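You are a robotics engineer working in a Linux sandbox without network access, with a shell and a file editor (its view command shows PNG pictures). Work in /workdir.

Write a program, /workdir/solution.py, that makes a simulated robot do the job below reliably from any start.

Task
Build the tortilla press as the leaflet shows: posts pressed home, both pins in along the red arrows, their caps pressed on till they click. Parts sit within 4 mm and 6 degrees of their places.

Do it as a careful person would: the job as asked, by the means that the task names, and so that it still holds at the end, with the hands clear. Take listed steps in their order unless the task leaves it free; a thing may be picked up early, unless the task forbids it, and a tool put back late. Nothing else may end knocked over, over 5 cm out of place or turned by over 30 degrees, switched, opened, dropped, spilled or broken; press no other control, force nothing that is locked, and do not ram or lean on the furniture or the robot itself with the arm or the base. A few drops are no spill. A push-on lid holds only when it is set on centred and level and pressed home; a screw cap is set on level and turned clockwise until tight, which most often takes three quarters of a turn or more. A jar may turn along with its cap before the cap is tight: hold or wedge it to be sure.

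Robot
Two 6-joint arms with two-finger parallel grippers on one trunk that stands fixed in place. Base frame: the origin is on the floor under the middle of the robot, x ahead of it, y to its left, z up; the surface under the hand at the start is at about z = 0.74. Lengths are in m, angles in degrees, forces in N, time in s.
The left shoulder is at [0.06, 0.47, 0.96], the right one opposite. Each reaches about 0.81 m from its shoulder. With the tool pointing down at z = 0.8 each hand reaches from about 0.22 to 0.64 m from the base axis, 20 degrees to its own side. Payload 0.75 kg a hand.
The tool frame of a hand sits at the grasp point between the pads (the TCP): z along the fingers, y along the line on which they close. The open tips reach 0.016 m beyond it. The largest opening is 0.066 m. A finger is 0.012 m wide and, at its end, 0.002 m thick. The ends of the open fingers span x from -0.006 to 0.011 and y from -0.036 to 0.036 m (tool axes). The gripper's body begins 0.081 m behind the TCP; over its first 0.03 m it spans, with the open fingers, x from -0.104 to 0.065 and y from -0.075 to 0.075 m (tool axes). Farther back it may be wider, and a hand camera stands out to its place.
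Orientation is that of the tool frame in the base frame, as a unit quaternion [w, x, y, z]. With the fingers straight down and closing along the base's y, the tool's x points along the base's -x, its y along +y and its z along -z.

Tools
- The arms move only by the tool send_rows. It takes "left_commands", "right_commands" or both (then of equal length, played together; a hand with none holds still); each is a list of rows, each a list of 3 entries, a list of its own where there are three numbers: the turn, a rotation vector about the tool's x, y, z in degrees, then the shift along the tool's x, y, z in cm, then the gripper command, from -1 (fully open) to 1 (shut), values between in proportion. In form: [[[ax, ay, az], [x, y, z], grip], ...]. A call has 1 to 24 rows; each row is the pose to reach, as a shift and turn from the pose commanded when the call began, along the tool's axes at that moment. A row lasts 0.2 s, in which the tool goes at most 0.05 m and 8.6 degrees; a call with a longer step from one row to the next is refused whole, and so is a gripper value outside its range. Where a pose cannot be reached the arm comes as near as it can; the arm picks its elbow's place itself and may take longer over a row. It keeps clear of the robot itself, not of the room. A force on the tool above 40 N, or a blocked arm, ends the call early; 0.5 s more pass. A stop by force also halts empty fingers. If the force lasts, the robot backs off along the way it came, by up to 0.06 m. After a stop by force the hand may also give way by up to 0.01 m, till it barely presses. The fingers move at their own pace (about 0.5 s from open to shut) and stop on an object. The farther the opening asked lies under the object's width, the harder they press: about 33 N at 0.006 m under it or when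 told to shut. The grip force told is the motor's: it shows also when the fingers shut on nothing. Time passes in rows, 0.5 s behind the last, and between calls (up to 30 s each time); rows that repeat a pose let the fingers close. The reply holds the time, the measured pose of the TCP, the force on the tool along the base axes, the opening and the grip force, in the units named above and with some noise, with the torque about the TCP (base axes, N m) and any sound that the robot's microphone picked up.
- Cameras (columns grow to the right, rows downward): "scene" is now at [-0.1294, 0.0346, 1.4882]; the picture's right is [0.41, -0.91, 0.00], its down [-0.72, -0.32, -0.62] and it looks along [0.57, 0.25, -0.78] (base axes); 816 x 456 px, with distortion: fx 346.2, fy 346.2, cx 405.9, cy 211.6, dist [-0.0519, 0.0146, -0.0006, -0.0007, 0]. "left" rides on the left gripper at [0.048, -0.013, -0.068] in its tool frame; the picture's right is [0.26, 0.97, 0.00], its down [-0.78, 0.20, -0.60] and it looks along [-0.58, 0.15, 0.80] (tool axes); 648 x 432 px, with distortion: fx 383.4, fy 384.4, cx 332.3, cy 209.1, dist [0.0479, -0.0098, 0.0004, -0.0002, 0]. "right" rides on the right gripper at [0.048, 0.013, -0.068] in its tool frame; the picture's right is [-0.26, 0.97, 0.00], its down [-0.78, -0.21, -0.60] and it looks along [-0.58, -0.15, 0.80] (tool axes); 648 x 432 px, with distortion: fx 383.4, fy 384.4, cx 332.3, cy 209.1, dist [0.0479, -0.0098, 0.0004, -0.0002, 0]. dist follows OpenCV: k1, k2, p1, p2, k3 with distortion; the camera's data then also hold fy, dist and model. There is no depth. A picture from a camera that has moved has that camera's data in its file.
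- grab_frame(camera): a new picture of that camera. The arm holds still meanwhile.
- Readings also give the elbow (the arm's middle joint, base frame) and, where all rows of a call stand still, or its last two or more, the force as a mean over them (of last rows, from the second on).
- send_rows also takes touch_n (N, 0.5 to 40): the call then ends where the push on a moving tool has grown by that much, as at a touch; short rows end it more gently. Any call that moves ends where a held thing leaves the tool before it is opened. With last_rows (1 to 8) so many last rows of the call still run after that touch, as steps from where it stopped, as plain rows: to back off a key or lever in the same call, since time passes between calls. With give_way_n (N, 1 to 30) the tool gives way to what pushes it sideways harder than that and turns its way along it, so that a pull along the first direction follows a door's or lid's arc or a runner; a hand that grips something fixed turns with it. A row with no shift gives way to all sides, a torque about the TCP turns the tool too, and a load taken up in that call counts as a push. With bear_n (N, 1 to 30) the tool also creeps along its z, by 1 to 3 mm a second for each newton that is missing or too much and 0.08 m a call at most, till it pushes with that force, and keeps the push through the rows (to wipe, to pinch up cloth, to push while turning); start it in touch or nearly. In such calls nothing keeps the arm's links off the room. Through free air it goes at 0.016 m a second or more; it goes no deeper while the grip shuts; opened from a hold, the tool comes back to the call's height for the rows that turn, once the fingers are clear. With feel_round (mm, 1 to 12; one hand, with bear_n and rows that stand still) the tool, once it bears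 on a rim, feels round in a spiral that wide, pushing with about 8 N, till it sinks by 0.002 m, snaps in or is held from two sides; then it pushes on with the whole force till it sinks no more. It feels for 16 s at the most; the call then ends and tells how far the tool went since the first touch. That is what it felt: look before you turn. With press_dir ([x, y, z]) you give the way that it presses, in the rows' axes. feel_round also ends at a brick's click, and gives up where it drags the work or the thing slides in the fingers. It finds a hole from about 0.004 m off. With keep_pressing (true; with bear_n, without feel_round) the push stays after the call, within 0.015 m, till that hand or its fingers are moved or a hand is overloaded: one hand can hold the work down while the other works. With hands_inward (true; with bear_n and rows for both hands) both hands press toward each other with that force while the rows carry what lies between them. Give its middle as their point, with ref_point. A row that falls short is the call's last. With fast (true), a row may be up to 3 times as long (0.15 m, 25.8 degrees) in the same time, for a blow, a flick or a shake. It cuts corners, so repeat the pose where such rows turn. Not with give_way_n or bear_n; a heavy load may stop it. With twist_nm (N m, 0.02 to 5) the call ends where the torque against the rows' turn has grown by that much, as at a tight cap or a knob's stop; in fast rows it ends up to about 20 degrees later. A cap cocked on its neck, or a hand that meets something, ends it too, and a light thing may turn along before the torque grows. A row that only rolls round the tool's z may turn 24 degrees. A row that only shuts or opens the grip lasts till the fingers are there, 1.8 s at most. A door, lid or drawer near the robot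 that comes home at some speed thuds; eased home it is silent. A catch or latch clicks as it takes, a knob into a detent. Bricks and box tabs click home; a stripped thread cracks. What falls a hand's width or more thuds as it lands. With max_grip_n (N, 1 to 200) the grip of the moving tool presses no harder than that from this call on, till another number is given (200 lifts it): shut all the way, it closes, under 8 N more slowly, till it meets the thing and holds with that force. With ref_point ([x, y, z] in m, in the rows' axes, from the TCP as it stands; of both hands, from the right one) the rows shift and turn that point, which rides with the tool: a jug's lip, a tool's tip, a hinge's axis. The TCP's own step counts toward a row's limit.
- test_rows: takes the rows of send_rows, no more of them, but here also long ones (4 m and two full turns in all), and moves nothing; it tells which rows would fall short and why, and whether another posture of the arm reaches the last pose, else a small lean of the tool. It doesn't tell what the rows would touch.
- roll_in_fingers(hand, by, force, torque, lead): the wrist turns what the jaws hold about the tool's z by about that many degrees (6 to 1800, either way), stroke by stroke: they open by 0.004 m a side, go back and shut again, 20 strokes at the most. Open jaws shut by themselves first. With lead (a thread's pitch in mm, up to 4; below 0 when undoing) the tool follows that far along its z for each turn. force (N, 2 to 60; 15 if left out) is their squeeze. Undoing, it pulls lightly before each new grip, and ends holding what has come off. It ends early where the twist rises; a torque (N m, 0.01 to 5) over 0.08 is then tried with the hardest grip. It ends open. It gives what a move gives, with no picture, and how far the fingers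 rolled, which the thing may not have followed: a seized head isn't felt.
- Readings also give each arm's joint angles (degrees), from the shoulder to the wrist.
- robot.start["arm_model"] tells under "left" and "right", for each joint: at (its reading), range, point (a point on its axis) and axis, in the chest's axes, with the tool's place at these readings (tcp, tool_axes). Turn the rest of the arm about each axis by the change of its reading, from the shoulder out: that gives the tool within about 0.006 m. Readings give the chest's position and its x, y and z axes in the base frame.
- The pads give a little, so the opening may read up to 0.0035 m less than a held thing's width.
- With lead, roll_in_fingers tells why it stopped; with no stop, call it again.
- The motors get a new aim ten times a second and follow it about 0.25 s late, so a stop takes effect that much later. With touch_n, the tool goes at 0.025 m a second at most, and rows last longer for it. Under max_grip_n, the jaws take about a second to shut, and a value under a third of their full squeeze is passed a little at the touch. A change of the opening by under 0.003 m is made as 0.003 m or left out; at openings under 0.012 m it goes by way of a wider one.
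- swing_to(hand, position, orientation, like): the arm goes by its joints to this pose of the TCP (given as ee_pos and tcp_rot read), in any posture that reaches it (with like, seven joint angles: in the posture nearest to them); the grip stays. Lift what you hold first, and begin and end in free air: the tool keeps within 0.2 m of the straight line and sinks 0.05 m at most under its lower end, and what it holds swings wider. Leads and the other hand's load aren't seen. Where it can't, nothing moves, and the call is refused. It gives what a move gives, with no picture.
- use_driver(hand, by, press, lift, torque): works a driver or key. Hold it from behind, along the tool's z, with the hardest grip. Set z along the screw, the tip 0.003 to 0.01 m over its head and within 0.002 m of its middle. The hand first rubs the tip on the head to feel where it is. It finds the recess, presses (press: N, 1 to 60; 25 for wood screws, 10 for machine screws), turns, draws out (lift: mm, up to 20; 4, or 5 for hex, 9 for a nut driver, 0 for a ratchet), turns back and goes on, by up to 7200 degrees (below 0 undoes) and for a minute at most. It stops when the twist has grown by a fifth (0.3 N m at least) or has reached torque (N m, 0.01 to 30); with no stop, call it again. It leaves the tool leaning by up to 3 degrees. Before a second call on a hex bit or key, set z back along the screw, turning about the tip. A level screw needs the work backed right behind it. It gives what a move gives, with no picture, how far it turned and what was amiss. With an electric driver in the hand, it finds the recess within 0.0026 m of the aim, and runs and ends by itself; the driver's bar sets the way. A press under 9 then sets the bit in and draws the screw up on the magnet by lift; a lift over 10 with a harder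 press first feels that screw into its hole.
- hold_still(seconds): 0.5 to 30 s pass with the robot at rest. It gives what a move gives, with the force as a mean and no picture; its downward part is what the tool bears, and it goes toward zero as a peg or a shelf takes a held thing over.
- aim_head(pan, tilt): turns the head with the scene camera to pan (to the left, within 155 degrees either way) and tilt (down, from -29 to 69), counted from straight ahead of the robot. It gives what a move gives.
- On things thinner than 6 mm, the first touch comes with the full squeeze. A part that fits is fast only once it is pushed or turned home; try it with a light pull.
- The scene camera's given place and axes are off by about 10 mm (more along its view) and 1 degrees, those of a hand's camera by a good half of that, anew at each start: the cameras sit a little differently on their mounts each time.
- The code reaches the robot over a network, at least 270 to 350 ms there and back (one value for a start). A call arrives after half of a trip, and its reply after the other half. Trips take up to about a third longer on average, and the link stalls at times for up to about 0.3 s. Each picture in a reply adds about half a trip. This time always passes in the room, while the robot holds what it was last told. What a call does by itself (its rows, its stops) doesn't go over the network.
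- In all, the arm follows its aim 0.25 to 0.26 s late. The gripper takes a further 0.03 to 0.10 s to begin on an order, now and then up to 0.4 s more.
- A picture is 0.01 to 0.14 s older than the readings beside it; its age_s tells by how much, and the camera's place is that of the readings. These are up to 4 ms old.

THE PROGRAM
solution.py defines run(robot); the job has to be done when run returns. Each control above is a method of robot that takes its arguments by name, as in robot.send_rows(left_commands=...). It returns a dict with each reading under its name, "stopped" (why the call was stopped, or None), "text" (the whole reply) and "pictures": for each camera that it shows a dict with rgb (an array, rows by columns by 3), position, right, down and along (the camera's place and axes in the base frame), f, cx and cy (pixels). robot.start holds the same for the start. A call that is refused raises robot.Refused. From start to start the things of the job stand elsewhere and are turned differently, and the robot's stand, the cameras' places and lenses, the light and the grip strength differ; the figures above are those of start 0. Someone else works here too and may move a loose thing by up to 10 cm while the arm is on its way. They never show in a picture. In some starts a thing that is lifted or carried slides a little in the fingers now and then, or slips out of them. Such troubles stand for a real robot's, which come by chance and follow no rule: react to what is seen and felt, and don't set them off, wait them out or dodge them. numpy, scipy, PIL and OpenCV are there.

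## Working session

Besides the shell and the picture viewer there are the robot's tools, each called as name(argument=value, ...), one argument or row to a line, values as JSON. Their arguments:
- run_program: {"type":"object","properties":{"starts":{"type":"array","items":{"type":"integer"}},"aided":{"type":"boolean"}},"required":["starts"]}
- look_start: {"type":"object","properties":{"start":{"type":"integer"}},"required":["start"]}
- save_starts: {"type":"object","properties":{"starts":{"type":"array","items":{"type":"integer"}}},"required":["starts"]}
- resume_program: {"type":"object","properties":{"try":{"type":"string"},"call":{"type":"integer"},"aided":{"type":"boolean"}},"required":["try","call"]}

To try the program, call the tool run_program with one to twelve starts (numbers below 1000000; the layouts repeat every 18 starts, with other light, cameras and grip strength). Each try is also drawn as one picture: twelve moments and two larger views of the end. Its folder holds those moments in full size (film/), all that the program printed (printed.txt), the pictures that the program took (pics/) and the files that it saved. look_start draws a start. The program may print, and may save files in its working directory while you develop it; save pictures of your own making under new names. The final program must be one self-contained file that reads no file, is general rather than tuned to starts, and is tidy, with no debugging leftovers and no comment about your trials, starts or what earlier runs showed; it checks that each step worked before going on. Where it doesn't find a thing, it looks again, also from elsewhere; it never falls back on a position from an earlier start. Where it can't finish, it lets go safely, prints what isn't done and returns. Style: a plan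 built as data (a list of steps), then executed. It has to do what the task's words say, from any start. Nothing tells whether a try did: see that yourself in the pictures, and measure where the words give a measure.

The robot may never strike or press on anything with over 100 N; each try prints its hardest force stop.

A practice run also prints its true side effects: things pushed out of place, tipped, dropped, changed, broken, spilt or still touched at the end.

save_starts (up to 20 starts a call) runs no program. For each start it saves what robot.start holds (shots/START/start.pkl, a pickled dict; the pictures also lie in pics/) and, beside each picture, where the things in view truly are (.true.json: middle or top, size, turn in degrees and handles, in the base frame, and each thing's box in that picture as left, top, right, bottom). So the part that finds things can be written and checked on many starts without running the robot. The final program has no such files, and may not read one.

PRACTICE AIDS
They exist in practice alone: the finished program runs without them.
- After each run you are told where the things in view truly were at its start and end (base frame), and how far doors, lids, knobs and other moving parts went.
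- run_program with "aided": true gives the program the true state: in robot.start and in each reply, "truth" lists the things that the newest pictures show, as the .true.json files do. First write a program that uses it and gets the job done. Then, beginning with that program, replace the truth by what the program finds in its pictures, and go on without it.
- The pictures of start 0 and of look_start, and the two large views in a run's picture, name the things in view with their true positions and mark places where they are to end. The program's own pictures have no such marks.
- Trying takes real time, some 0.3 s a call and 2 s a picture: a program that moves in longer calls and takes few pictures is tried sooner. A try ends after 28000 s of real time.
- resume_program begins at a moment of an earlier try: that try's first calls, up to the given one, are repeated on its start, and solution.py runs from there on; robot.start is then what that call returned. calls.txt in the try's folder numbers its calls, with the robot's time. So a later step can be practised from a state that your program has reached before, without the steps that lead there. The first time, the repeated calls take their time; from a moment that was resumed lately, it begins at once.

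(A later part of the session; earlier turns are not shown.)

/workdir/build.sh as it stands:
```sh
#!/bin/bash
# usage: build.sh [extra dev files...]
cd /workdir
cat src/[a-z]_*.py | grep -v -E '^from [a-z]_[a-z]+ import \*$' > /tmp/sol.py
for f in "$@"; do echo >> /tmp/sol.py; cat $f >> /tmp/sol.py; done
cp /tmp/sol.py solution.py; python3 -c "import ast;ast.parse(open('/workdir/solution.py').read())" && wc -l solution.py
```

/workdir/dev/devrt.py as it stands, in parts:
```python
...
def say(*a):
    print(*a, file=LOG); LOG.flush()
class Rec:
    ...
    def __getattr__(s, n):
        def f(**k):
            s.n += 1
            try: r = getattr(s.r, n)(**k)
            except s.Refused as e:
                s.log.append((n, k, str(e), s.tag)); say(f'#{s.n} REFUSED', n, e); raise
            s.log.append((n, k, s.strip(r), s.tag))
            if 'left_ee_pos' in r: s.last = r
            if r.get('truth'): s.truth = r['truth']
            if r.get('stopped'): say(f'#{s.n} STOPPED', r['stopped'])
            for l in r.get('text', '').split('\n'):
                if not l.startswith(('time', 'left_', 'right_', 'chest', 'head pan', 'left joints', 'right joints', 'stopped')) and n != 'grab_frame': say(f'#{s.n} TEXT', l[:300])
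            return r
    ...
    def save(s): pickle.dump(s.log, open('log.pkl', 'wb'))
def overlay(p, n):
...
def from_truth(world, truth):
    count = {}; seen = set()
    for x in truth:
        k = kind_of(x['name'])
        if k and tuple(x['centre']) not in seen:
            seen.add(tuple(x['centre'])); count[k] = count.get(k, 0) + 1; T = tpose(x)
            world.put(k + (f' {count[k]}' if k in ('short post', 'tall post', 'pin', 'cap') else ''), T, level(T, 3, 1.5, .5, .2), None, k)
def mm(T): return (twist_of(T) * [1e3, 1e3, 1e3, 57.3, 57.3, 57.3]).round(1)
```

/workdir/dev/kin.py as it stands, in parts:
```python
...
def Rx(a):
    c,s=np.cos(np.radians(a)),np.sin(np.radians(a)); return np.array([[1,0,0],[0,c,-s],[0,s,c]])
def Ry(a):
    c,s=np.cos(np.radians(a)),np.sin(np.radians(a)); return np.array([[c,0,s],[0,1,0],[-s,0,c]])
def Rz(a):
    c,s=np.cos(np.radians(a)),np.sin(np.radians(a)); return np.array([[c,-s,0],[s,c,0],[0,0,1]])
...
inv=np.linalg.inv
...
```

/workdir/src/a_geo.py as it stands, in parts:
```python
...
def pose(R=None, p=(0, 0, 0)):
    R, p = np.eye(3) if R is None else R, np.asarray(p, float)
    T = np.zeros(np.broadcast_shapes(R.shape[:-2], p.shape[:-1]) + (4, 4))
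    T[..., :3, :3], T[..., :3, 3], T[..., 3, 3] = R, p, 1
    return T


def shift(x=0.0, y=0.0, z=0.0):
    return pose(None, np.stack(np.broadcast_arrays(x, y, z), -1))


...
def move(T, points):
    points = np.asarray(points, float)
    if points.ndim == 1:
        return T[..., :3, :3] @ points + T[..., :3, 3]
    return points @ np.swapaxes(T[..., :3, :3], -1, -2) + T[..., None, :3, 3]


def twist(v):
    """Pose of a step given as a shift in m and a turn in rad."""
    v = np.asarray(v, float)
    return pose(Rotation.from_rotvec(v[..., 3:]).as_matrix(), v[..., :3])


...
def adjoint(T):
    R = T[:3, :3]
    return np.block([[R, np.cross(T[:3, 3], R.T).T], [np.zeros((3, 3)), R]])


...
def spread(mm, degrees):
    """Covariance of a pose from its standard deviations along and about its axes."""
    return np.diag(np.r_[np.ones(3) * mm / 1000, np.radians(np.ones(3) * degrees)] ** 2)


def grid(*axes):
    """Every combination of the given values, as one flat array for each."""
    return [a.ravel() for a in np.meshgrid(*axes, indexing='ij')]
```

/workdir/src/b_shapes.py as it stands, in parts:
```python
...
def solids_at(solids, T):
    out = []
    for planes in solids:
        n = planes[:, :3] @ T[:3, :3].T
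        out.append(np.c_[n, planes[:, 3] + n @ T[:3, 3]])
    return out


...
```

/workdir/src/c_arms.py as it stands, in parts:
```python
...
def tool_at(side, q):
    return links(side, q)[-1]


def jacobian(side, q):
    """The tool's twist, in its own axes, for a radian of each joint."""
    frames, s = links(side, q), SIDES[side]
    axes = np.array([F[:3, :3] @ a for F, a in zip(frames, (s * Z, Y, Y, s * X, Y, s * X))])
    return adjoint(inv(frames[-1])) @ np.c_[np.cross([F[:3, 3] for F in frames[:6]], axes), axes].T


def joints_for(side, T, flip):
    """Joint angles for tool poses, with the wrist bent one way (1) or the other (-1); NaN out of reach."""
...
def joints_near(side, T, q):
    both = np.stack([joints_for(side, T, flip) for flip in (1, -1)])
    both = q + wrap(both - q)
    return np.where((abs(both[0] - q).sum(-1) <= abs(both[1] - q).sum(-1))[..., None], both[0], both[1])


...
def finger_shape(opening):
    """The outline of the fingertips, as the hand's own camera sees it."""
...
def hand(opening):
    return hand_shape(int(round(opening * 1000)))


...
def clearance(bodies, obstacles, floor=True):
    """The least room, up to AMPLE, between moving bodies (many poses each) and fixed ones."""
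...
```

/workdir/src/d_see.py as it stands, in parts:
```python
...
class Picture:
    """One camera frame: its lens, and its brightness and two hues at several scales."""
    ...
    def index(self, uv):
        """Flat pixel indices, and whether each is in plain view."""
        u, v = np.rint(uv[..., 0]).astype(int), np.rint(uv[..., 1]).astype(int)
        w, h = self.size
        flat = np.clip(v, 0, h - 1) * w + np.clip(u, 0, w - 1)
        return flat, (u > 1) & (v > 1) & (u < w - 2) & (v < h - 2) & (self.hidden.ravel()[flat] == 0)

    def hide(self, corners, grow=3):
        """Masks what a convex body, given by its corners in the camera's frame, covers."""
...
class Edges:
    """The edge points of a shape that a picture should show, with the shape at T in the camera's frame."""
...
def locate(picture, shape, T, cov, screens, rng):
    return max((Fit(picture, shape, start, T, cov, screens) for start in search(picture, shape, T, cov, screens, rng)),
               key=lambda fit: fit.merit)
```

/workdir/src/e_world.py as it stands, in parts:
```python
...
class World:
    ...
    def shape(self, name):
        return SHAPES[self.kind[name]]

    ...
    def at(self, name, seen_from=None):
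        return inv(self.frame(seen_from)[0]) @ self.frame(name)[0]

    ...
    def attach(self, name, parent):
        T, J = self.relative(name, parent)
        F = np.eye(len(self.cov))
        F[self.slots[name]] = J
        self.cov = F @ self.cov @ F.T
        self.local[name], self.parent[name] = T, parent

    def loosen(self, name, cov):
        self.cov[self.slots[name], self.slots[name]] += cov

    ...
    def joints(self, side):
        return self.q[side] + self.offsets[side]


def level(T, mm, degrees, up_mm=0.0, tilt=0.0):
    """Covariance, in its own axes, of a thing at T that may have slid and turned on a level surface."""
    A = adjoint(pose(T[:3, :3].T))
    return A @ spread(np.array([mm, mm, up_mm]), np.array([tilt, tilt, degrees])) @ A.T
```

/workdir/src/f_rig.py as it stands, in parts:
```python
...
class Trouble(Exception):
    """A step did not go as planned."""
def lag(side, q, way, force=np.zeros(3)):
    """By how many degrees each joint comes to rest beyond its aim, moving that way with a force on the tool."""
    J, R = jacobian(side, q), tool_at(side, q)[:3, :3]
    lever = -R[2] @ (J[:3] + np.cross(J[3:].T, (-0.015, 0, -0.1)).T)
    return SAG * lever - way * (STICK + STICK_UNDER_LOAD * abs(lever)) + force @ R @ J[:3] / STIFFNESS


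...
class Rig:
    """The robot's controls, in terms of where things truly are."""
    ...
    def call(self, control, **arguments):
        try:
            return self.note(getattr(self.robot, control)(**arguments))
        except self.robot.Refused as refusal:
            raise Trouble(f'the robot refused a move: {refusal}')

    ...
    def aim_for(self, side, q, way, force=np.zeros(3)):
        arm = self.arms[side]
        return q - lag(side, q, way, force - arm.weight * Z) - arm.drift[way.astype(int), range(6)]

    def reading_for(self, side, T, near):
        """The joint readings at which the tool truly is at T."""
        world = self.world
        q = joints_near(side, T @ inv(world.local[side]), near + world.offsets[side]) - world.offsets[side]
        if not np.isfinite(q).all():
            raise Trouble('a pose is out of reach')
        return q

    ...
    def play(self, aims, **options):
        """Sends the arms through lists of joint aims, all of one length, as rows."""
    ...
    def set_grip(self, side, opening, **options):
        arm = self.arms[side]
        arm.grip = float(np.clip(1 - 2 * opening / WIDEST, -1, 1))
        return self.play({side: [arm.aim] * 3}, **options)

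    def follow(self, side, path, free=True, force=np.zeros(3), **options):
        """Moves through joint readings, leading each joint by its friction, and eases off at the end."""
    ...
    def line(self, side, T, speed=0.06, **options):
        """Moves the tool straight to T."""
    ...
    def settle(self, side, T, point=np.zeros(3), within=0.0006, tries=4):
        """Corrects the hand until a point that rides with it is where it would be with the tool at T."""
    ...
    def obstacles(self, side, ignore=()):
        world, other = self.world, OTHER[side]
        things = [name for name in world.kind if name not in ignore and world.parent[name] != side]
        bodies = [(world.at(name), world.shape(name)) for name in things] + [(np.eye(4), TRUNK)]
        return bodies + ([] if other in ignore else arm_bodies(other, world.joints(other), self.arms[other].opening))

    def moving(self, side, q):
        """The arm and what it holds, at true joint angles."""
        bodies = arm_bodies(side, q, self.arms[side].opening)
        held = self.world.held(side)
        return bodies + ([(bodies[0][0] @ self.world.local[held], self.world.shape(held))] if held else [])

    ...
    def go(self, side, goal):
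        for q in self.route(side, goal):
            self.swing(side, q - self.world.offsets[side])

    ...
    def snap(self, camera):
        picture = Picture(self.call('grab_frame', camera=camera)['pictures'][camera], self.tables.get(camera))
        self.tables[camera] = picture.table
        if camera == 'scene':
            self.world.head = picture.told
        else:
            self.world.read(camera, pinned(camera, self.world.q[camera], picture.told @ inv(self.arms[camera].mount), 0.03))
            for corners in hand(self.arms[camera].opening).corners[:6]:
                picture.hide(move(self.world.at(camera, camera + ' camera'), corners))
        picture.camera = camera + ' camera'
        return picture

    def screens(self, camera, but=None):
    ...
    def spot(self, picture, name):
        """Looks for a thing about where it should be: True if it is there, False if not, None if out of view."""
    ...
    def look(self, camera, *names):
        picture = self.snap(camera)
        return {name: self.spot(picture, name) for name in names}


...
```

```bash
cd /workdir/src && python3 - <<'E'
s=open('f_rig.py').read()
s=s.replace('''

SWEEP =''','''
    def postures(self, side, T):
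        """True joint angles for tool poses, both ways of the wrist, with the index of the pose of each."""
        q = np.vstack([joints_for(side, T, flip) for flip in (1, -1)])
        read = q - self.world.offsets[side]
        with np.errstate(invalid='ignore'):
            fine = np.flatnonzero(((read > LOWEST) & (read < HIGHEST)).all(1))
        return q[fine], fine % len(T)

    def vantage(self, side, point, names, distances=(0.15, 0.2, 0.26), count=30):
        """A posture from which the hand's camera tells most about where things are near a point."""
        world, camera, rng = self.world, side + ' camera', self.rng
        n = 1500
        eye = pose(None, point) @ Rz(rng.uniform(-180, 180, n)) @ Ry(rng.uniform(105, 180, n)) @ Rz(rng.uniform(-180, 180, n))
        T = eye @ shift(z=-rng.choice(distances, n)) @ Rx(rng.uniform(-12, 3, n)) @ inv(world.local[camera])
        q = self.postures(side, T)[0]
        q = q[np.argsort(norm((q - world.joints(side)) * SWEEP, axis=1) + rng.uniform(0, 0.5, len(q)))[:250]]
        q = q[clearance(self.moving(side, q), self.obstacles(side)) > 0.03][:count]
        if not len(q):
            raise Trouble('there is no place to look from')
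        lens = self.blank(side)
        screens = {name: self.screens(camera, name) for name in names}

        def doubt(q):
            view = inv(tool_at(side, q) @ world.local[camera])
            total = 0
            for name in names:
                place = world.at(name)
                edges = Edges(lens, world.shape(name), view @ place, solids_at(screens[name], view @ world.at(camera)))
                J = np.einsum('nk,nkj->nj', edges.normal, edges.jacobian)[lens.index(edges.uv)[1]]
                A = adjoint(inv(pose(None, move(inv(place), point))))
                cov = A @ inv(0.3 * J.T @ J + inv(spread(4, 3))) @ A.T
                total += np.trace(cov[:3, :3]) + 0.04 ** 2 * np.trace(cov[3:, 3:])
            return np.sqrt(total) + 0.0004 * norm((q - world.joints(side)) * SWEEP)

        return min(q, key=doubt)


SWEEP =''')
s=s.replace('''            for corners in hand(self.arms[camera].opening).corners[:6]:
                picture.hide(move(self.world.at(camera, camera + ' camera'), corners))
        picture.camera = camera + ' camera'
        return picture
''','''            self.mask_fingers(picture, camera)
        picture.camera = camera + ' camera'
        return picture

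    def mask_fingers(self, picture, side):
        for corners in hand(self.arms[side].opening).corners[:6]:
            picture.hide(move(self.world.at(side, side + ' camera'), corners))
        return picture

    def blank(self, side):
        """A picture that serves for its lens and for what the fingers hide."""
        return self.mask_fingers(Picture(self.robot.start['pictures'][side]), side)
''')
open('f_rig.py','w').write(s)
E
cat > /workdir/dev/x1.py <<'E'
DOWN = Ry(180)
def best(rig, side, T, ignore=(), margin=0.003):
    q, i = rig.postures(side, T)
    c = clearance(rig.moving(side, q), rig.obstacles(side, ignore))
    cost = norm((q - rig.world.joints(side)) * SWEEP, axis=1) + 10 * (c < margin) + 0.05 * np.maximum(0, 25 - abs(q[:, 4])) + 0.02 * np.maximum(0, 45 - q[:, 2])
    k = cost.argmin(); say('best', side, len(q), q[k].round(), c[k].round(3), cost[k].round(2)); return q[k], T[i[k]], i[k]
def state(rig, side, tag=''):
    r = rig.robot.last; a = rig.arms[side]; q = rig.world.q[side]; J = jacobian(side, q); R = tool_at(side, q)[:3, :3]
    tau = J.T @ np.r_[R.T @ r[side + '_ft_force'], R.T @ r[side + '_ft_torque']]
    say(f'#{rig.robot.n} t={r["time"]} {tag} p', rig.world.at(side)[:3, 3].round(4), 'q-aim', (q - a.aim).round(2), 'F', r[side + '_ft_force'], 'tau', tau.round(2), 'op', a.opening, r[side + '_finger_force'])
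def fingerfit(rig, obs, side):
    p = rig.snap(obs); w = rig.world; cam = obs + ' camera'
    rig.spot(p, 'base'); T = w.at(side, cam)
    f = locate(p, finger_shape(max(rig.arms[side].opening, 0)), T, spread(2, 1.5), (), rig.rng); p.fits['f'] = f; overlay(p, rig.robot.n)
    say('  fingers', round(f.share, 2), mm(inv(T) @ f.T), 'world', (f.T[:3, 3] - T[:3, 3]) @ w.at(cam)[:3, :3].T * 1e3)
def exp_a(rig):
    w = rig.world; rng = rig.rng; B = w.at('base')
    for side in SIDES:
        for k in range(2):
            rig.go(side, rig.vantage(side, move(B, [0, 0.1 * (2 * k - 1), DECK]), ['base'])); rig.look(side, 'base')
        say(side, w.offsets[side])
        rig.go(side, best(rig, side, (shift(.3, -SIDES[side] * .4, .98) @ DOWN)[None])[0])
    B = w.at('base'); side = 'right'
    for k in range(14):
        T = pose(None, move(B, [rng.uniform(-.03, .08), rng.uniform(-.11, .11), .13])) @ Rx(rng.uniform(0, 45)) @ Rz(rng.choice([90, -90])) @ DOWN
        try:
            q, T, _ = best(rig, side, T[None])
        except ValueError: continue
        rig.go(side, q); say('swing', mm(inv(T) @ w.at(side)))
        T = shift(z=-.04) @ T
        for j in range(4):
            rig.line(side, T); say('  line', j, mm(inv(T) @ w.at(side)), (w.q[side] - rig.reading_for(side, T, w.q[side])).round(2))
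        rig.call('hold_still', seconds=3); say('  hold', mm(inv(T) @ w.at(side)))
        T = shift(z=-.004) @ T; rig.line(side, T, speed=.02); say('  4mm', mm(inv(T) @ w.at(side)))
        rig.line(side, shift(z=.04) @ T)
    say(rig.arms[side].drift)
def exp_b(rig):
    w = rig.world; rng = rig.rng; B = w.at('base')
    for side in SIDES:
        for k in range(2):
            rig.go(side, rig.vantage(side, move(B, [0, 0.1 * (2 * k - 1), DECK]), ['base'])); rig.look(side, 'base')
        rig.go(side, best(rig, side, (shift(.3, -SIDES[side] * .4, .98) @ DOWN)[None])[0])
    side = 'right'; rig.set_grip(side, 0)
    for tilt, y in ((0, -.06), (40, 0.06)):
        B = w.at('base'); P = move(B, [0.03, y, DECK])
        T = pose(None, P) @ Rx(tilt) @ Rz(np.array([90, -90])) @ DOWN @ shift(z=-.016)
        q, T, _ = best(rig, side, shift(z=.04) @ T); T = shift(z=-.04) @ T
        rig.go(side, q); rig.line(side, shift(z=.005) @ T); rig.settle(side, shift(z=.005) @ T)
        rig.go('left', best(rig, 'left', pose(None, P + (0, 0, .02)) @ Rz(np.array([-110, -90, -70])) @ Ry(125) @ Rz(np.array([0, 90, 180, 270]))[:, None] @ shift(z=-.2) @ inv(w.local['left camera']) if 0 else
             (pose(None, P + (0, 0, .02)) @ Rz(grid([-110, -90, -70], [0, 90, 180, 270])[0]) @ Ry(130) @ Rz(grid([-110, -90, -70], [0, 90, 180, 270])[1]) @ shift(z=-.22) @ inv(w.local['left camera'])), margin=.02)[0])
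        fingerfit(rig, 'left', side); state(rig, side, 'above')
        rig.line(side, shift(z=-.002) @ T, free=False); state(rig, side, 'touch')
        q0 = w.q[side]
        for F in (5, 10, 15, 20, 25, 30, 36, 44, 52):
            aim = rig.aim_for(side, q0, np.zeros(6), F * Z)
            r = rig.play({side: np.linspace(rig.arms[side].aim, aim, 4)[1:]}); state(rig, side, f'F{F}')
            if r['stopped']: break
            if F in (10, 20, 30, 44): fingerfit(rig, 'left', side)
        rig.line(side, shift(z=.04) @ T, free=False); state(rig, side, 'up')
        rig.go('left', best(rig, 'left', (shift(.3, .4, .98) @ DOWN)[None])[0])
    # hands close together
    rig.set_grip('right', .03); rig.set_grip('left', .03)
    Tr = shift(.38, 0, .95) @ Rx(60) @ Rz(np.array([90, -90])) @ DOWN; Tl = shift(.38, 0, .95) @ Rx(-60) @ Rz(np.array([90, -90])) @ DOWN
    q, Tr, _ = best(rig, 'right', Tr @ shift(z=-.02)); rig.go('right', q)
    q, Tl, _ = best(rig, 'left', Tl @ shift(z=-.08)); rig.go('left', q); rig.snap('left'); rig.snap('right'); rig.snap('scene')
    for d in (.03, .02, .01):
        Tl = Tl @ shift(z=d); r = rig.line('left', Tl, free=False); say('near', mm(inv(Tl) @ w.at('left')), w.at('left', 'right')[:3, 3])
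    rig.snap('left'); rig.snap('right')
    rig.line('left', Tl @ shift(z=-.06)); Tl = pose(None, Tr[:3, 3]) @ Rx(-60) @ Rz(np.array([0, 180])) @ DOWN
    q, Tl, _ = best(rig, 'left', Tl @ shift(z=-.08)); rig.go('left', q)
    for d in (.04, .02, .01, .005):
        Tl = Tl @ shift(z=d); r = rig.line('left', Tl, free=False); say('cross', mm(inv(Tl) @ w.at('left')), w.at('left', 'right')[:3, 3])
    rig.snap('left'); rig.snap('right'); rig.line('left', Tl @ shift(z=-.08))
def exp_c(rig):
    w = rig.world; B = w.at('base'); side = 'right'
    rig.go('left', best(rig, 'left', (shift(.3, .4, .98) @ DOWN)[None])[0])
    for k in range(2):
        rig.go(side, rig.vantage(side, move(B, [0, 0.1 * (1 - 2 * k), DECK]), ['base'])); rig.look(side, 'base')
    rig.set_grip(side, .048); B = w.at('base')
    t, f = grid([0, 10, 20, 30], [0, 180])
    G = shift(0, -SOCKET_Y, DECK) @ Rx(t) @ Rz(f + 90) @ DOWN @ shift(z=-.004)
    q, T, i = best(rig, side, shift(z=.04) @ B @ G); G = G[i]; rig.go(side, q); rig.look(side, 'base')
    T = shift(z=.018) @ w.at('base') @ G; rig.line(side, T); rig.settle(side, T); rig.look(side, 'base')
    T = w.at('base') @ G; rig.line(side, T, free=False); state(rig, side, 'in'); say(mm(inv(T) @ w.at(side)))
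    rig.set_grip(side, 0); state(rig, side, 'shut')
    for k in range(3):
        rig.line(side, shift(-.05 * (k + 1), 0.01 * (k + 1)) @ T, free=False, force=5 * X); state(rig, side, 'drag')
    w.loosen('base', level(w.at('base'), 4, 3)); w.local['base'] = w.at(side) @ inv(G); w.local['base'] = shift(*w.local['base'][:2, 3], TABLE) @ Rz(np.degrees(np.arctan2(w.local['base'][1, 0], w.local['base'][0, 0])))
    rig.set_grip(side, .048); rig.line(side, shift(z=.05) @ w.at(side)); rig.look(side, 'base')
    B = w.at('base'); rig.set_grip(side, .066); rig.go(side, rig.vantage(side, move(B, [0, 0, DECK]), ['base'])); rig.look(side, 'base'); say(mm(w.at('base')))
    # a post
    for name, sx in (('tall post 1', 1), ('tall post 2', -1), ('short post 1', 1), ('short post 2', -1)):
        kind = w.kind[name]; rig.set_grip(side, .056)
        up = np.sign(w.at(name)[2, 0])
        t, f, g = grid([30, 40, 48], [0, 180], [0, 180])
        G = shift(z=POST_HEIGHT[kind] - .02) @ Ry(up * (90 - t)) @ Rz(f) @ DOWN @ shift(z=-.008)
        goal = shift(sx * SOCKET_X, SOCKET_Y * (1 if 'short' in name else -1), DECK) @ Rz(g)
        ok = np.zeros(len(G), bool); q, i = rig.postures(side, shift(z=.03) @ w.at('base') @ goal @ G); ok[i[(abs(q[:, 4]) > 15) & (q[:, 2] > 30)]] = True
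        q, i = rig.postures(side, w.at(name) @ G); c = clearance(rig.moving(side, q), rig.obstacles(side, [name])); k = i[ok[i] & (c > .001) & (abs(q[:, 4]) > 15)]
        say(name, ok, i, c)
        if not len(k): continue
        G, goal = G[k], goal[k]
        q, T, i = best(rig, side, shift(z=.05) @ w.at(name) @ G); G = G[i]; goal = goal[i]
        rig.go(side, q); rig.look(side, name)
        T = w.at(name) @ G; rig.line(side, T); rig.settle(side, T, tries=2); rig.look(side, name)
        rig.set_grip(side, 0); state(rig, side, 'shut'); w.attach(name, side); w.loosen(name, spread(2, 3))
        rig.line(side, shift(z=.06) @ T); rig.look(side, name); say('in hand', mm(w.local[name] @ G))
        tgt = lambda h: shift(z=h) @ w.at('base') @ goal @ inv(w.local[name])
        rig.go(side, best(rig, side, tgt(.045)[None])[0]); w.loosen(name, spread(.5, 1)); rig.look(side, 'base', name)
        rig.line(side, tgt(.025)); rig.settle(side, tgt(.025))
        rig.go('left', rig.vantage('left', move(w.at(name), [0, 0, -.02]), ['base', name])); rig.look('left', 'base', name)
        say('settle', rig.settle(side, tgt(.023), move(w.local[name], [0, 0, -.02]))); rig.look('left', 'base', name); say('rel', mm(inv(goal) @ w.at(name, 'base')))
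        for h in (.016, .010, .004, -.002):
            rig.line(side, tgt(h), speed=.02, free=False); state(rig, side, f'h{h}'); say('rel', mm(inv(goal) @ w.at(name, 'base')))
        w.loosen(name, spread(1, 2)); rig.look('left', 'base', name); say('rel', mm(inv(goal) @ w.at(name, 'base')))
        for F in (5, 10, 15, 20, 25, 30):
            q0 = rig.reading_for(side, tgt(max(0, (inv(goal) @ w.at(name, 'base'))[2, 3] - .003)), w.q[side])
            r = rig.play({side: np.linspace(rig.arms[side].aim, rig.aim_for(side, q0, np.zeros(6), F * Z), 4)[1:]}); state(rig, side, f'F{F}')
            w.loosen(name, spread(1, 2)); rig.look('left', 'base', name); rel = mm(inv(goal) @ w.at(name, 'base')); say('rel', rel)
            if r['stopped'] or rel[2] < .5: break
        rig.follow(side, w.q[side][None], free=False); rig.set_grip(side, .056); w.attach(name, 'base'); w.loosen(name, spread(1, 2))
        rig.line(side, w.at(side) @ shift(z=-.05)); rig.look('left', 'base', name); say('rel', mm(inv(goal) @ w.at(name, 'base')))
        rig.go('left', best(rig, 'left', (shift(.3, .4, .98) @ DOWN)[None])[0])
def run(robot):
    robot = Rec(robot)
    try:
        rig = Rig(robot); from_truth(rig.world, robot.start['truth'])
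        x = rig.world.at('base')[0, 3]; say('base', x, list(rig.world.kind))
        (exp_a if x < .37 else exp_b if x < .45 else exp_c)(rig)
    except Exception: say(traceback.format_exc()); print(traceback.format_exc()[-500:])
    finally: robot.save()
E
cd /workdir; ./build.sh dev/devrt.py dev/x1.py
cat > dev/fake.py <<'E'
# a kinematic stand-in for the robot: no pictures of its own
import pickle,json,numpy as np,sys,os
class Refused(Exception): pass
class Fake:
    Refused=Refused
    def __init__(s,S,n):
        s.S=S;s.start=pickle.load(open(f'/workdir/shots/{n}/start.pkl','rb'));t={}
        for c in ('scene','left','right'):
            for x in json.load(open(f'/workdir/shots/{n}/pics/000_{c}.true.json'))['things']: t[(x['name'],tuple(x['centre']))]=x
        s.start['truth']=list(t.values());s.q={h:np.delete(s.start[h+'_joint angles'],2) for h in S.SIDES};s.cmd=dict(s.q);s.op={h:.066 for h in S.SIDES};s.t=0
        s.mount={h:S.inv(S.tool_at(h,s.q[h]))@S.Picture(s.start['pictures'][h]).told for h in S.SIDES}
    def reply(s):
        S=s.S;r=dict(stopped=None,text='',time=round(s.t,1),pictures={})
        for h in S.SIDES:
            T=S.tool_at(h,s.q[h]);r.update({h+'_ee_pos':T[:3,3],h+'_tcp_rot':np.roll(S.Rotation.from_matrix(T[:3,:3]).as_quat(),1),h+'_joint angles':np.insert(s.q[h],2,0),h+'_opening':s.op[h],h+'_finger_force':0,h+'_ft_force':[0,0,0],h+'_ft_torque':[0,0,0]})
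        return r
    def to(s,h,c):
        S=s.S;s.cmd[h]=c;hi=c+S.lag(h,c,-np.ones(6));lo=c+S.lag(h,c,np.ones(6));s.q[h]=np.clip(s.q[h],lo,hi)
    def send_rows(s,**k):
        S=s.S
        for h in S.SIDES:
            T=S.tool_at(h,s.cmd[h]);rows=k.get(h+'_commands',[]);assert len(rows)<=24;L=T
            for a,p,g in rows:
                P=T@S.twist(np.r_[np.array(p)/100,np.radians(a)]);d,e=S.gap(L,P);L=P;assert d<=.05 and e<=8.6
                c=S.joints_near(h,P,s.cmd[h]);assert np.isfinite(c).all();s.to(h,c);s.op[h]=max((1-g)/2*.066,0.0);s.t+=.2
        s.t+=.85;return s.reply()
    def swing_to(s,hand,position,orientation,like): s.to(hand,np.delete(like,2));s.t+=2;return s.reply()
    def hold_still(s,seconds): s.t+=seconds;return s.reply()
    def aim_head(s,pan,tilt): s.t+=1;return s.reply()
    def grab_frame(s,camera):
        d=dict(s.start['pictures'][camera]);s.t+=.6
        if camera!='scene':
            T=s.S.tool_at(camera,s.q[camera])@s.mount[camera];d.update(position=T[:3,3],right=T[:3,0],down=T[:3,1],along=T[:3,2])
        return dict(pictures={camera:d},text='')
if __name__=='__main__':
    os.makedirs('/tmp/fk',exist_ok=True);os.chdir('/tmp/fk');sys.path.insert(0,'/workdir');import solution as S
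    S.Rig.spot=lambda self,p,n:True
    for n in sys.argv[1:]: S.run(Fake(S,int(n)))
E
time python3 dev/fake.py 2 4 10; grep -c . /tmp/fk/log.txt; tail -5 /tmp/fk/log.txt; grep -n "post" /tmp/fk/log.txt
```

```text
1255 solution.py
377
tall post 2 [ True False  True False False False False False False False False False] [] []
#25 TEXT 
short post 1 [ True False  True False  True False  True False  True False  True False] [0 1 4 5 6 7 4 5 6 7 8 9] [-0.0017 -0.0017 -0.0034 -0.0034 -0.0078 -0.0078 -0.0034 -0.0034 -0.0078 -0.0078 -0.0096 -0.0096]
#26 TEXT 
short post 2 [ True False  True False  True False  True False  True False  True False] [ 0  1  2  3  4  5  6  7  8  9 10 11  0  1  2  3  4  5  6  7  8  9 10 11] [-0.0017 -0.0017  0.003   0.003  -0.0023 -0.0023 -0.008  -0.008  -0.0025 -0.0025 -0.0077 -0.0077 -0.0017 -0.0017  0.003   0.003  -0.0023 -0.0023 -0.008  -0.008  -0.0025 -0.0025 -0.0077 -0.0077]
1:base 0.358 ['base', 'plate', 'lever', 'pin 1', 'pin 2', 'short post 1', 'short post 2', 'tall post 1', 'tall post 2', 'cap 1', 'cap 2', 'rest']
240:base 0.42 ['base', 'plate', 'lever', 'pin 1', 'pin 2', 'short post 1', 'short post 2', 'tall post 1', 'tall post 2', 'cap 1', 'cap 2', 'rest']
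344:base 0.542 ['base', 'plate', 'lever', 'pin 1', 'pin 2', 'short post 1', 'short post 2', 'tall post 1', 'tall post 2', 'cap 1', 'cap 2', 'rest']
371:tall post 1 [ True False  True False  True False  True False False False False False] [] []
373:tall post 2 [ True False  True False False False False False False False False False] [] []
375:short post 1 [ True False  True False  True False  True False  True False  True False] [0 1 4 5 6 7 4 5 6 7 8 9] [-0.0017 -0.0017 -0.0034 -0.0034 -0.0078 -0.0078 -0.0034 -0.0034 -0.0078 -0.0078 -0.0096 -0.0096]
377:short post 2 [ True False  True False  True False  True False  True False  True False] [ 0  1  2  3  4  5  6  7  8  9 10 11  0  1  2  3  4  5  6  7  8  9 10 11] [-0.0017 -0.0017  0.003   0.003  -0.0023 -0.0023 -0.008  -0.008  -0.0025 -0.0025 -0.0077 -0.0077 -0.0017 -0.0017  0.003   0.003  -0.0023 -0.0023 -0.008  -0.008  -0.0025 -0.0025 -0.0077 -0.0077]
real	0m7.470s
user	0m7.441s
sys	0m0.191s
```

```bash
cd /workdir; sed -i "s/if not l.startswith((/if l and not l.startswith((/" dev/devrt.py; sed -i 's/(c > .001)/(c > -.0025)/' dev/x1.py; ./build.sh dev/devrt.py dev/x1.py; python3 dev/fake.py 8 11 10; grep -n -E "post|Error|Trouble" /tmp/fk/log.txt | cut -c1-250
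```

```text
1255 solution.py
1:base 0.498 ['base', 'plate', 'lever', 'pin 1', 'pin 2', 'short post 1', 'short post 2', 'tall post 1', 'tall post 2', 'cap 1', 'cap 2', 'rest']
11:tall post 1 [ True False  True False  True False  True False  True  True  True  True] [ 0  1  2  3  4  5  6  7  8  9 10 11  0  1  2  3  4  5  6  7  8  9 10 11] [-0.0017 -0.0017  0.003   0.003  -0.0023 -0.0023  0.0038  0.0038 -0.0025 -0.0025 -0.007
31:tall post 2 [ True False  True False  True False  True False False False False False] [2 3 6 7] [-0.0012 -0.0012 -0.0055 -0.0055]
51:short post 1 [ True False  True False  True False  True False  True False  True False] [] []
52:short post 2 [ True False  True False  True False  True False  True False  True False] [] []
53:base 0.512 ['base', 'plate', 'lever', 'pin 1', 'pin 2', 'short post 1', 'short post 2', 'tall post 1', 'tall post 2', 'cap 1', 'cap 2', 'rest']
63:tall post 1 [ True False  True False  True False  True False  True False  True False] [ 8  9 10 11  8  9 10 11] [-0.0097 -0.0097 -0.0077 -0.0077 -0.0097 -0.0097 -0.0077 -0.0077]
64:tall post 2 [ True False  True False False False False False  True False  True False] [ 0  1  2  3  4  5  6  7  8  9 10 11  0  1  2  3  4  5  6  7  8  9 10 11] [-0.0017 -0.0017  0.003   0.003  -0.0023 -0.0023  0.0038  0.0038 -0.0025 -0.0025 -0.007
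84:short post 1 [ True False  True False  True False  True False  True False  True False] [ 0  1  2  3  4  5  6  7  8  9 10 11  0  1  2  3  4  5  6  7  8  9 10 11] [-0.0017 -0.0017  0.003   0.003  -0.0023 -0.0023  0.0038  0.0038 -0.0025 -0.0025 -0.00
104:short post 2 [ True False  True False  True False  True False  True False  True False] [] []
105:base 0.542 ['base', 'plate', 'lever', 'pin 1', 'pin 2', 'short post 1', 'short post 2', 'tall post 1', 'tall post 2', 'cap 1', 'cap 2', 'rest']
115:tall post 1 [ True False  True False  True False  True False False False False False] [] []
116:tall post 2 [ True False  True False False False False False False False False False] [] []
117:short post 1 [ True False  True False  True False  True False  True False  True False] [0 1 4 5 6 7 4 5 6 7 8 9] [-0.0017 -0.0017 -0.0034 -0.0034 -0.0078 -0.0078 -0.0034 -0.0034 -0.0078 -0.0078 -0.0096 -0.0096]
137:short post 2 [ True False  True False  True False  True False  True False  True False] [ 0  1  2  3  4  5  6  7  8  9 10 11  0  1  2  3  4  5  6  7  8  9 10 11] [-0.0017 -0.0017  0.003   0.003  -0.0023 -0.0023 -0.008  -0.008  -0.0025 -0.0025 -0.0
```

```bash
cd /workdir; sed -i 's/@ DOWN @ shift(z=-.008)/@ DOWN @ shift(z=-.011)/; s/(c > -.0025)/(c > .0002)/' dev/x1.py; ./build.sh dev/devrt.py dev/x1.py; python3 dev/fake.py 8 11; grep -n -E "Error|Trouble|in hand" /tmp/fk/log.txt | cut -c1-250
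```

```text
1255 solution.py
14:in hand [-0.  -0.1  0.   0.  -0.   0. ]
48:in hand [ 0.1 -0.   0.1  0.   0.   0. ]
68:in hand [ 0.  0. -0.  0.  0. -0.]
```

run_program(
  starts=[2,4,8,11],
  aided=true,
)

```text
start 2: the program ran to its end; ended at 248 s after 114 calls; force stops 0; side effects: none; picture: runs/006_start2/film.png
truly, at the start (base frame, m): tortilla press base middle [0.358, 0.042, 0.757], turned -91.0 degrees; press plate middle [0.419, 0.237, 0.761], turned -91.0 degrees; lever middle [0.42, 0.402, 0.751], turned 84.0 degrees; steel pin middle [0.282, -0.194, 0.757], turned 15.0 degrees; steel pin middle [0.235, -0.206, 0.757], turned 15.0 degrees; short post middle [0.399, -0.195, 0.75], turned -126.0 degrees; short post middle [0.504, -0.246, 0.75], turned -83.0 degrees; tall post middle [0.412, -0.303, 0.75], turned 149.0 degrees; tall post middle [0.472, -0.114, 0.75], turned -67.0 degrees; red cap middle [0.306, -0.285, 0.756], turned 15.0 degrees; red cap middle [0.259, -0.297, 0.756], turned 15.0 degrees; pin rest middle [0.266, -0.225, 0.748], turned -75.0 degrees
truly, at the end (base frame, m): tortilla press base middle [0.386, 0.031, 0.757], turned -92.0 degrees; press plate middle [0.419, 0.237, 0.761], turned -91.0 degrees; lever middle [0.42, 0.402, 0.751], turned 84.0 degrees; steel pin middle [0.282, -0.194, 0.757], turned 15.0 degrees; steel pin middle [0.235, -0.206, 0.757], turned 15.0 degrees; short post middle [0.399, -0.195, 0.75], turned -126.0 degrees; short post middle [0.504, -0.246, 0.75], turned -83.0 degrees; tall post middle [0.412, -0.303, 0.75], turned 149.0 degrees; tall post middle [0.472, -0.114, 0.75], turned -67.0 degrees; red cap middle [0.306, -0.285, 0.756], turned 15.0 degrees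; red cap middle [0.259, -0.297, 0.756], turned 15.0 degrees; leaflet middle [0.733, -0.055, 0.873], turned -91.0 degrees; pin rest middle [0.266, -0.225, 0.748], turned -75.0 degrees

start 4: the program ran to its end; ended at 32 s after 18 calls; force stops 0; side effects: none; picture: runs/006_start4/film.png
truly, at the start (base frame, m): tortilla press base middle [0.42, -0.069, 0.757], turned -89.0 degrees; press plate middle [0.418, 0.137, 0.761], turned -82.0 degrees; lever middle [0.415, 0.313, 0.751], turned -77.0 degrees; steel pin middle [0.288, -0.318, 0.757], turned 5.0 degrees; steel pin middle [0.24, -0.323, 0.757], turned 5.0 degrees; short post middle [0.401, -0.259, 0.75], turned -74.0 degrees; short post middle [0.563, -0.38, 0.75], turned -147.0 degrees; tall post middle [0.493, -0.225, 0.75], turned -7.0 degrees; tall post middle [0.416, -0.407, 0.75], turned -109.0 degrees; red cap middle [0.296, -0.412, 0.756], turned 5.0 degrees; red cap middle [0.249, -0.416, 0.756], turned 5.0 degrees; pin rest middle [0.267, -0.346, 0.748], turned -85.0 degrees; leaflet middle [0.741, -0.101, 0.873], turned -87.0 degrees
truly, at the end (base frame, m): tortilla press base middle [0.42, -0.069, 0.757], turned -89.0 degrees; press plate middle [0.418, 0.137, 0.761], turned -82.0 degrees; lever middle [0.415, 0.313, 0.751], turned -77.0 degrees; steel pin middle [0.288, -0.318, 0.757], turned 5.0 degrees; steel pin middle [0.24, -0.323, 0.757], turned 5.0 degrees; short post middle [0.401, -0.259, 0.75], turned -74.0 degrees; short post middle [0.563, -0.38, 0.75], turned -147.0 degrees; tall post middle [0.493, -0.225, 0.75], turned -7.0 degrees; tall post middle [0.416, -0.407, 0.75], turned -109.0 degrees; red cap middle [0.296, -0.412, 0.756],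 turned 5.0 degrees; red cap middle [0.249, -0.416, 0.756], turned 5.0 degrees; pin rest middle [0.267, -0.346, 0.748], turned -85.0 degrees; leaflet middle [0.741, -0.101, 0.873], turned -87.0 degrees
orld.offsets[side])
    ~~~~~~~~~~^^^^^^^^^^^^^^^^^^^^^^^^^^^^^^^^^^^^
  File "solution.py", line 882, in swing
    reply = self.call('swing_to', hand=side, position=T[:3, 3].tolist(), like=np.insert(aim, 2, 0).tolist(),
                      orientation=np.roll(Rotation.from_matrix(T[:3, :3]).as_quat(), 1).tolist())
  File "solution.py", line 836, in call
    raise Trouble(f'the robot refused a move: {refusal}')
<run_path>.Trouble: the robot refused a move: it found no way there; nothing moved

start 8: the program ran to its end; ended at 56 s after 36 calls; force stops 0; side effects: press lever post0 is still touched; picture: runs/006_start8/film.png
truly, at the start (base frame, m): tortilla press base middle [0.498, -0.068, 0.757], turned -93.0 degrees; press plate middle [0.577, 0.131, 0.761], turned -88.0 degrees; lever middle [0.562, 0.302, 0.751], turned -71.0 degrees; steel pin middle [0.463, -0.326, 0.757], turned -28.0 degrees; steel pin middle [0.42, -0.303, 0.757], turned -28.0 degrees; short post middle [0.504, -0.2, 0.75], turned 179.0 degrees; short post middle [0.724, -0.287, 0.75], turned 95.0 degrees; tall post middle [0.617, -0.272, 0.75], turned 76.0 degrees; tall post middle [0.381, -0.231, 0.75], turned -158.0 degrees; red cap middle [0.418, -0.409, 0.756], turned -28.0 degrees; red cap middle [0.376, -0.386, 0.756], turned -28.0 degrees; pin rest middle [0.43, -0.338, 0.748], turned -118.0 degrees
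truly, at the end (base frame, m): tortilla press base middle [0.321, -0.034, 0.755], turned -93.0 degrees; press plate middle [0.577, 0.131, 0.761], turned -88.0 degrees; lever middle [0.562, 0.302, 0.751], turned -71.0 degrees; steel pin middle [0.463, -0.326, 0.757], turned -28.0 degrees; steel pin middle [0.42, -0.303, 0.757], turned -28.0 degrees; short post middle [0.504, -0.2, 0.75], turned 179.0 degrees; short post middle [0.724, -0.287, 0.75], turned 95.0 degrees; tall post middle [0.616, -0.27, 0.81], turned -72.0 degrees; tall post middle [0.381, -0.231, 0.75], turned -158.0 degrees; red cap middle [0.418, -0.409, 0.756], turned -28.0 degrees; red cap middle [0.376, -0.386, 0.756], turned -28.0 degrees; pin rest middle [0.43, -0.338, 0.748], turned -118.0 degrees; leaflet middle [0.877, 0.0, 0.873], turned -87.0 degrees
orld.offsets[side])
    ~~~~~~~~~~^^^^^^^^^^^^^^^^^^^^^^^^^^^^^^^^^^^^
  File "solution.py", line 882, in swing
    reply = self.call('swing_to', hand=side, position=T[:3, 3].tolist(), like=np.insert(aim, 2, 0).tolist(),
                      orientation=np.roll(Rotation.from_matrix(T[:3, :3]).as_quat(), 1).tolist())
  File "solution.py", line 836, in call
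    raise Trouble(f'the robot refused a move: {refusal}')
<run_path>.Trouble: the robot refused a move: it found no way there; nothing moved

start 11: the program ran to its end; ended at 111 s after 65 calls; force stops 0; side effects: none; picture: runs/006_start11/film.png
truly, at the start (base frame, m): tortilla press base middle [0.512, 0.029, 0.757], turned -93.0 degrees; press plate middle [0.571, 0.23, 0.761], turned -90.0 degrees; lever middle [0.579, 0.423, 0.751], turned 120.0 degrees; steel pin middle [0.469, -0.21, 0.757], turned -8.0 degrees; steel pin middle [0.421, -0.203, 0.757], turned -8.0 degrees; short post middle [0.393, -0.103, 0.75], turned -15.0 degrees; short post middle [0.553, -0.336, 0.75], turned 144.0 degrees; tall post middle [0.685, -0.131, 0.75], turned 54.0 degrees; tall post middle [0.668, -0.224, 0.75], turned 7.0 degrees; red cap middle [0.455, -0.303, 0.756], turned -8.0 degrees; red cap middle [0.408, -0.296, 0.756], turned -8.0 degrees; pin rest middle [0.442, -0.233, 0.748], turned -98.0 degrees
truly, at the end (base frame, m): tortilla press base middle [0.439, 0.034, 0.757], turned -93.0 degrees; press plate middle [0.571, 0.23, 0.761], turned -90.0 degrees; lever middle [0.579, 0.423, 0.751], turned 120.0 degrees; steel pin middle [0.469, -0.21, 0.757], turned -8.0 degrees; steel pin middle [0.421, -0.203, 0.757], turned -8.0 degrees; short post middle [0.393, -0.103, 0.75], turned -15.0 degrees; short post middle [0.553, -0.336, 0.75], turned 144.0 degrees; tall post middle [0.685, -0.131, 0.75], turned 54.0 degrees; tall post middle [0.329, 0.069, 0.799], turned -93.0 degrees; red cap middle [0.455, -0.303, 0.756], turned -8.0 degrees; red cap middle [0.408, -0.296, 0.756], turned -8.0 degrees; pin rest middle [0.442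, -0.233, 0.748], turned -98.0 degrees
```

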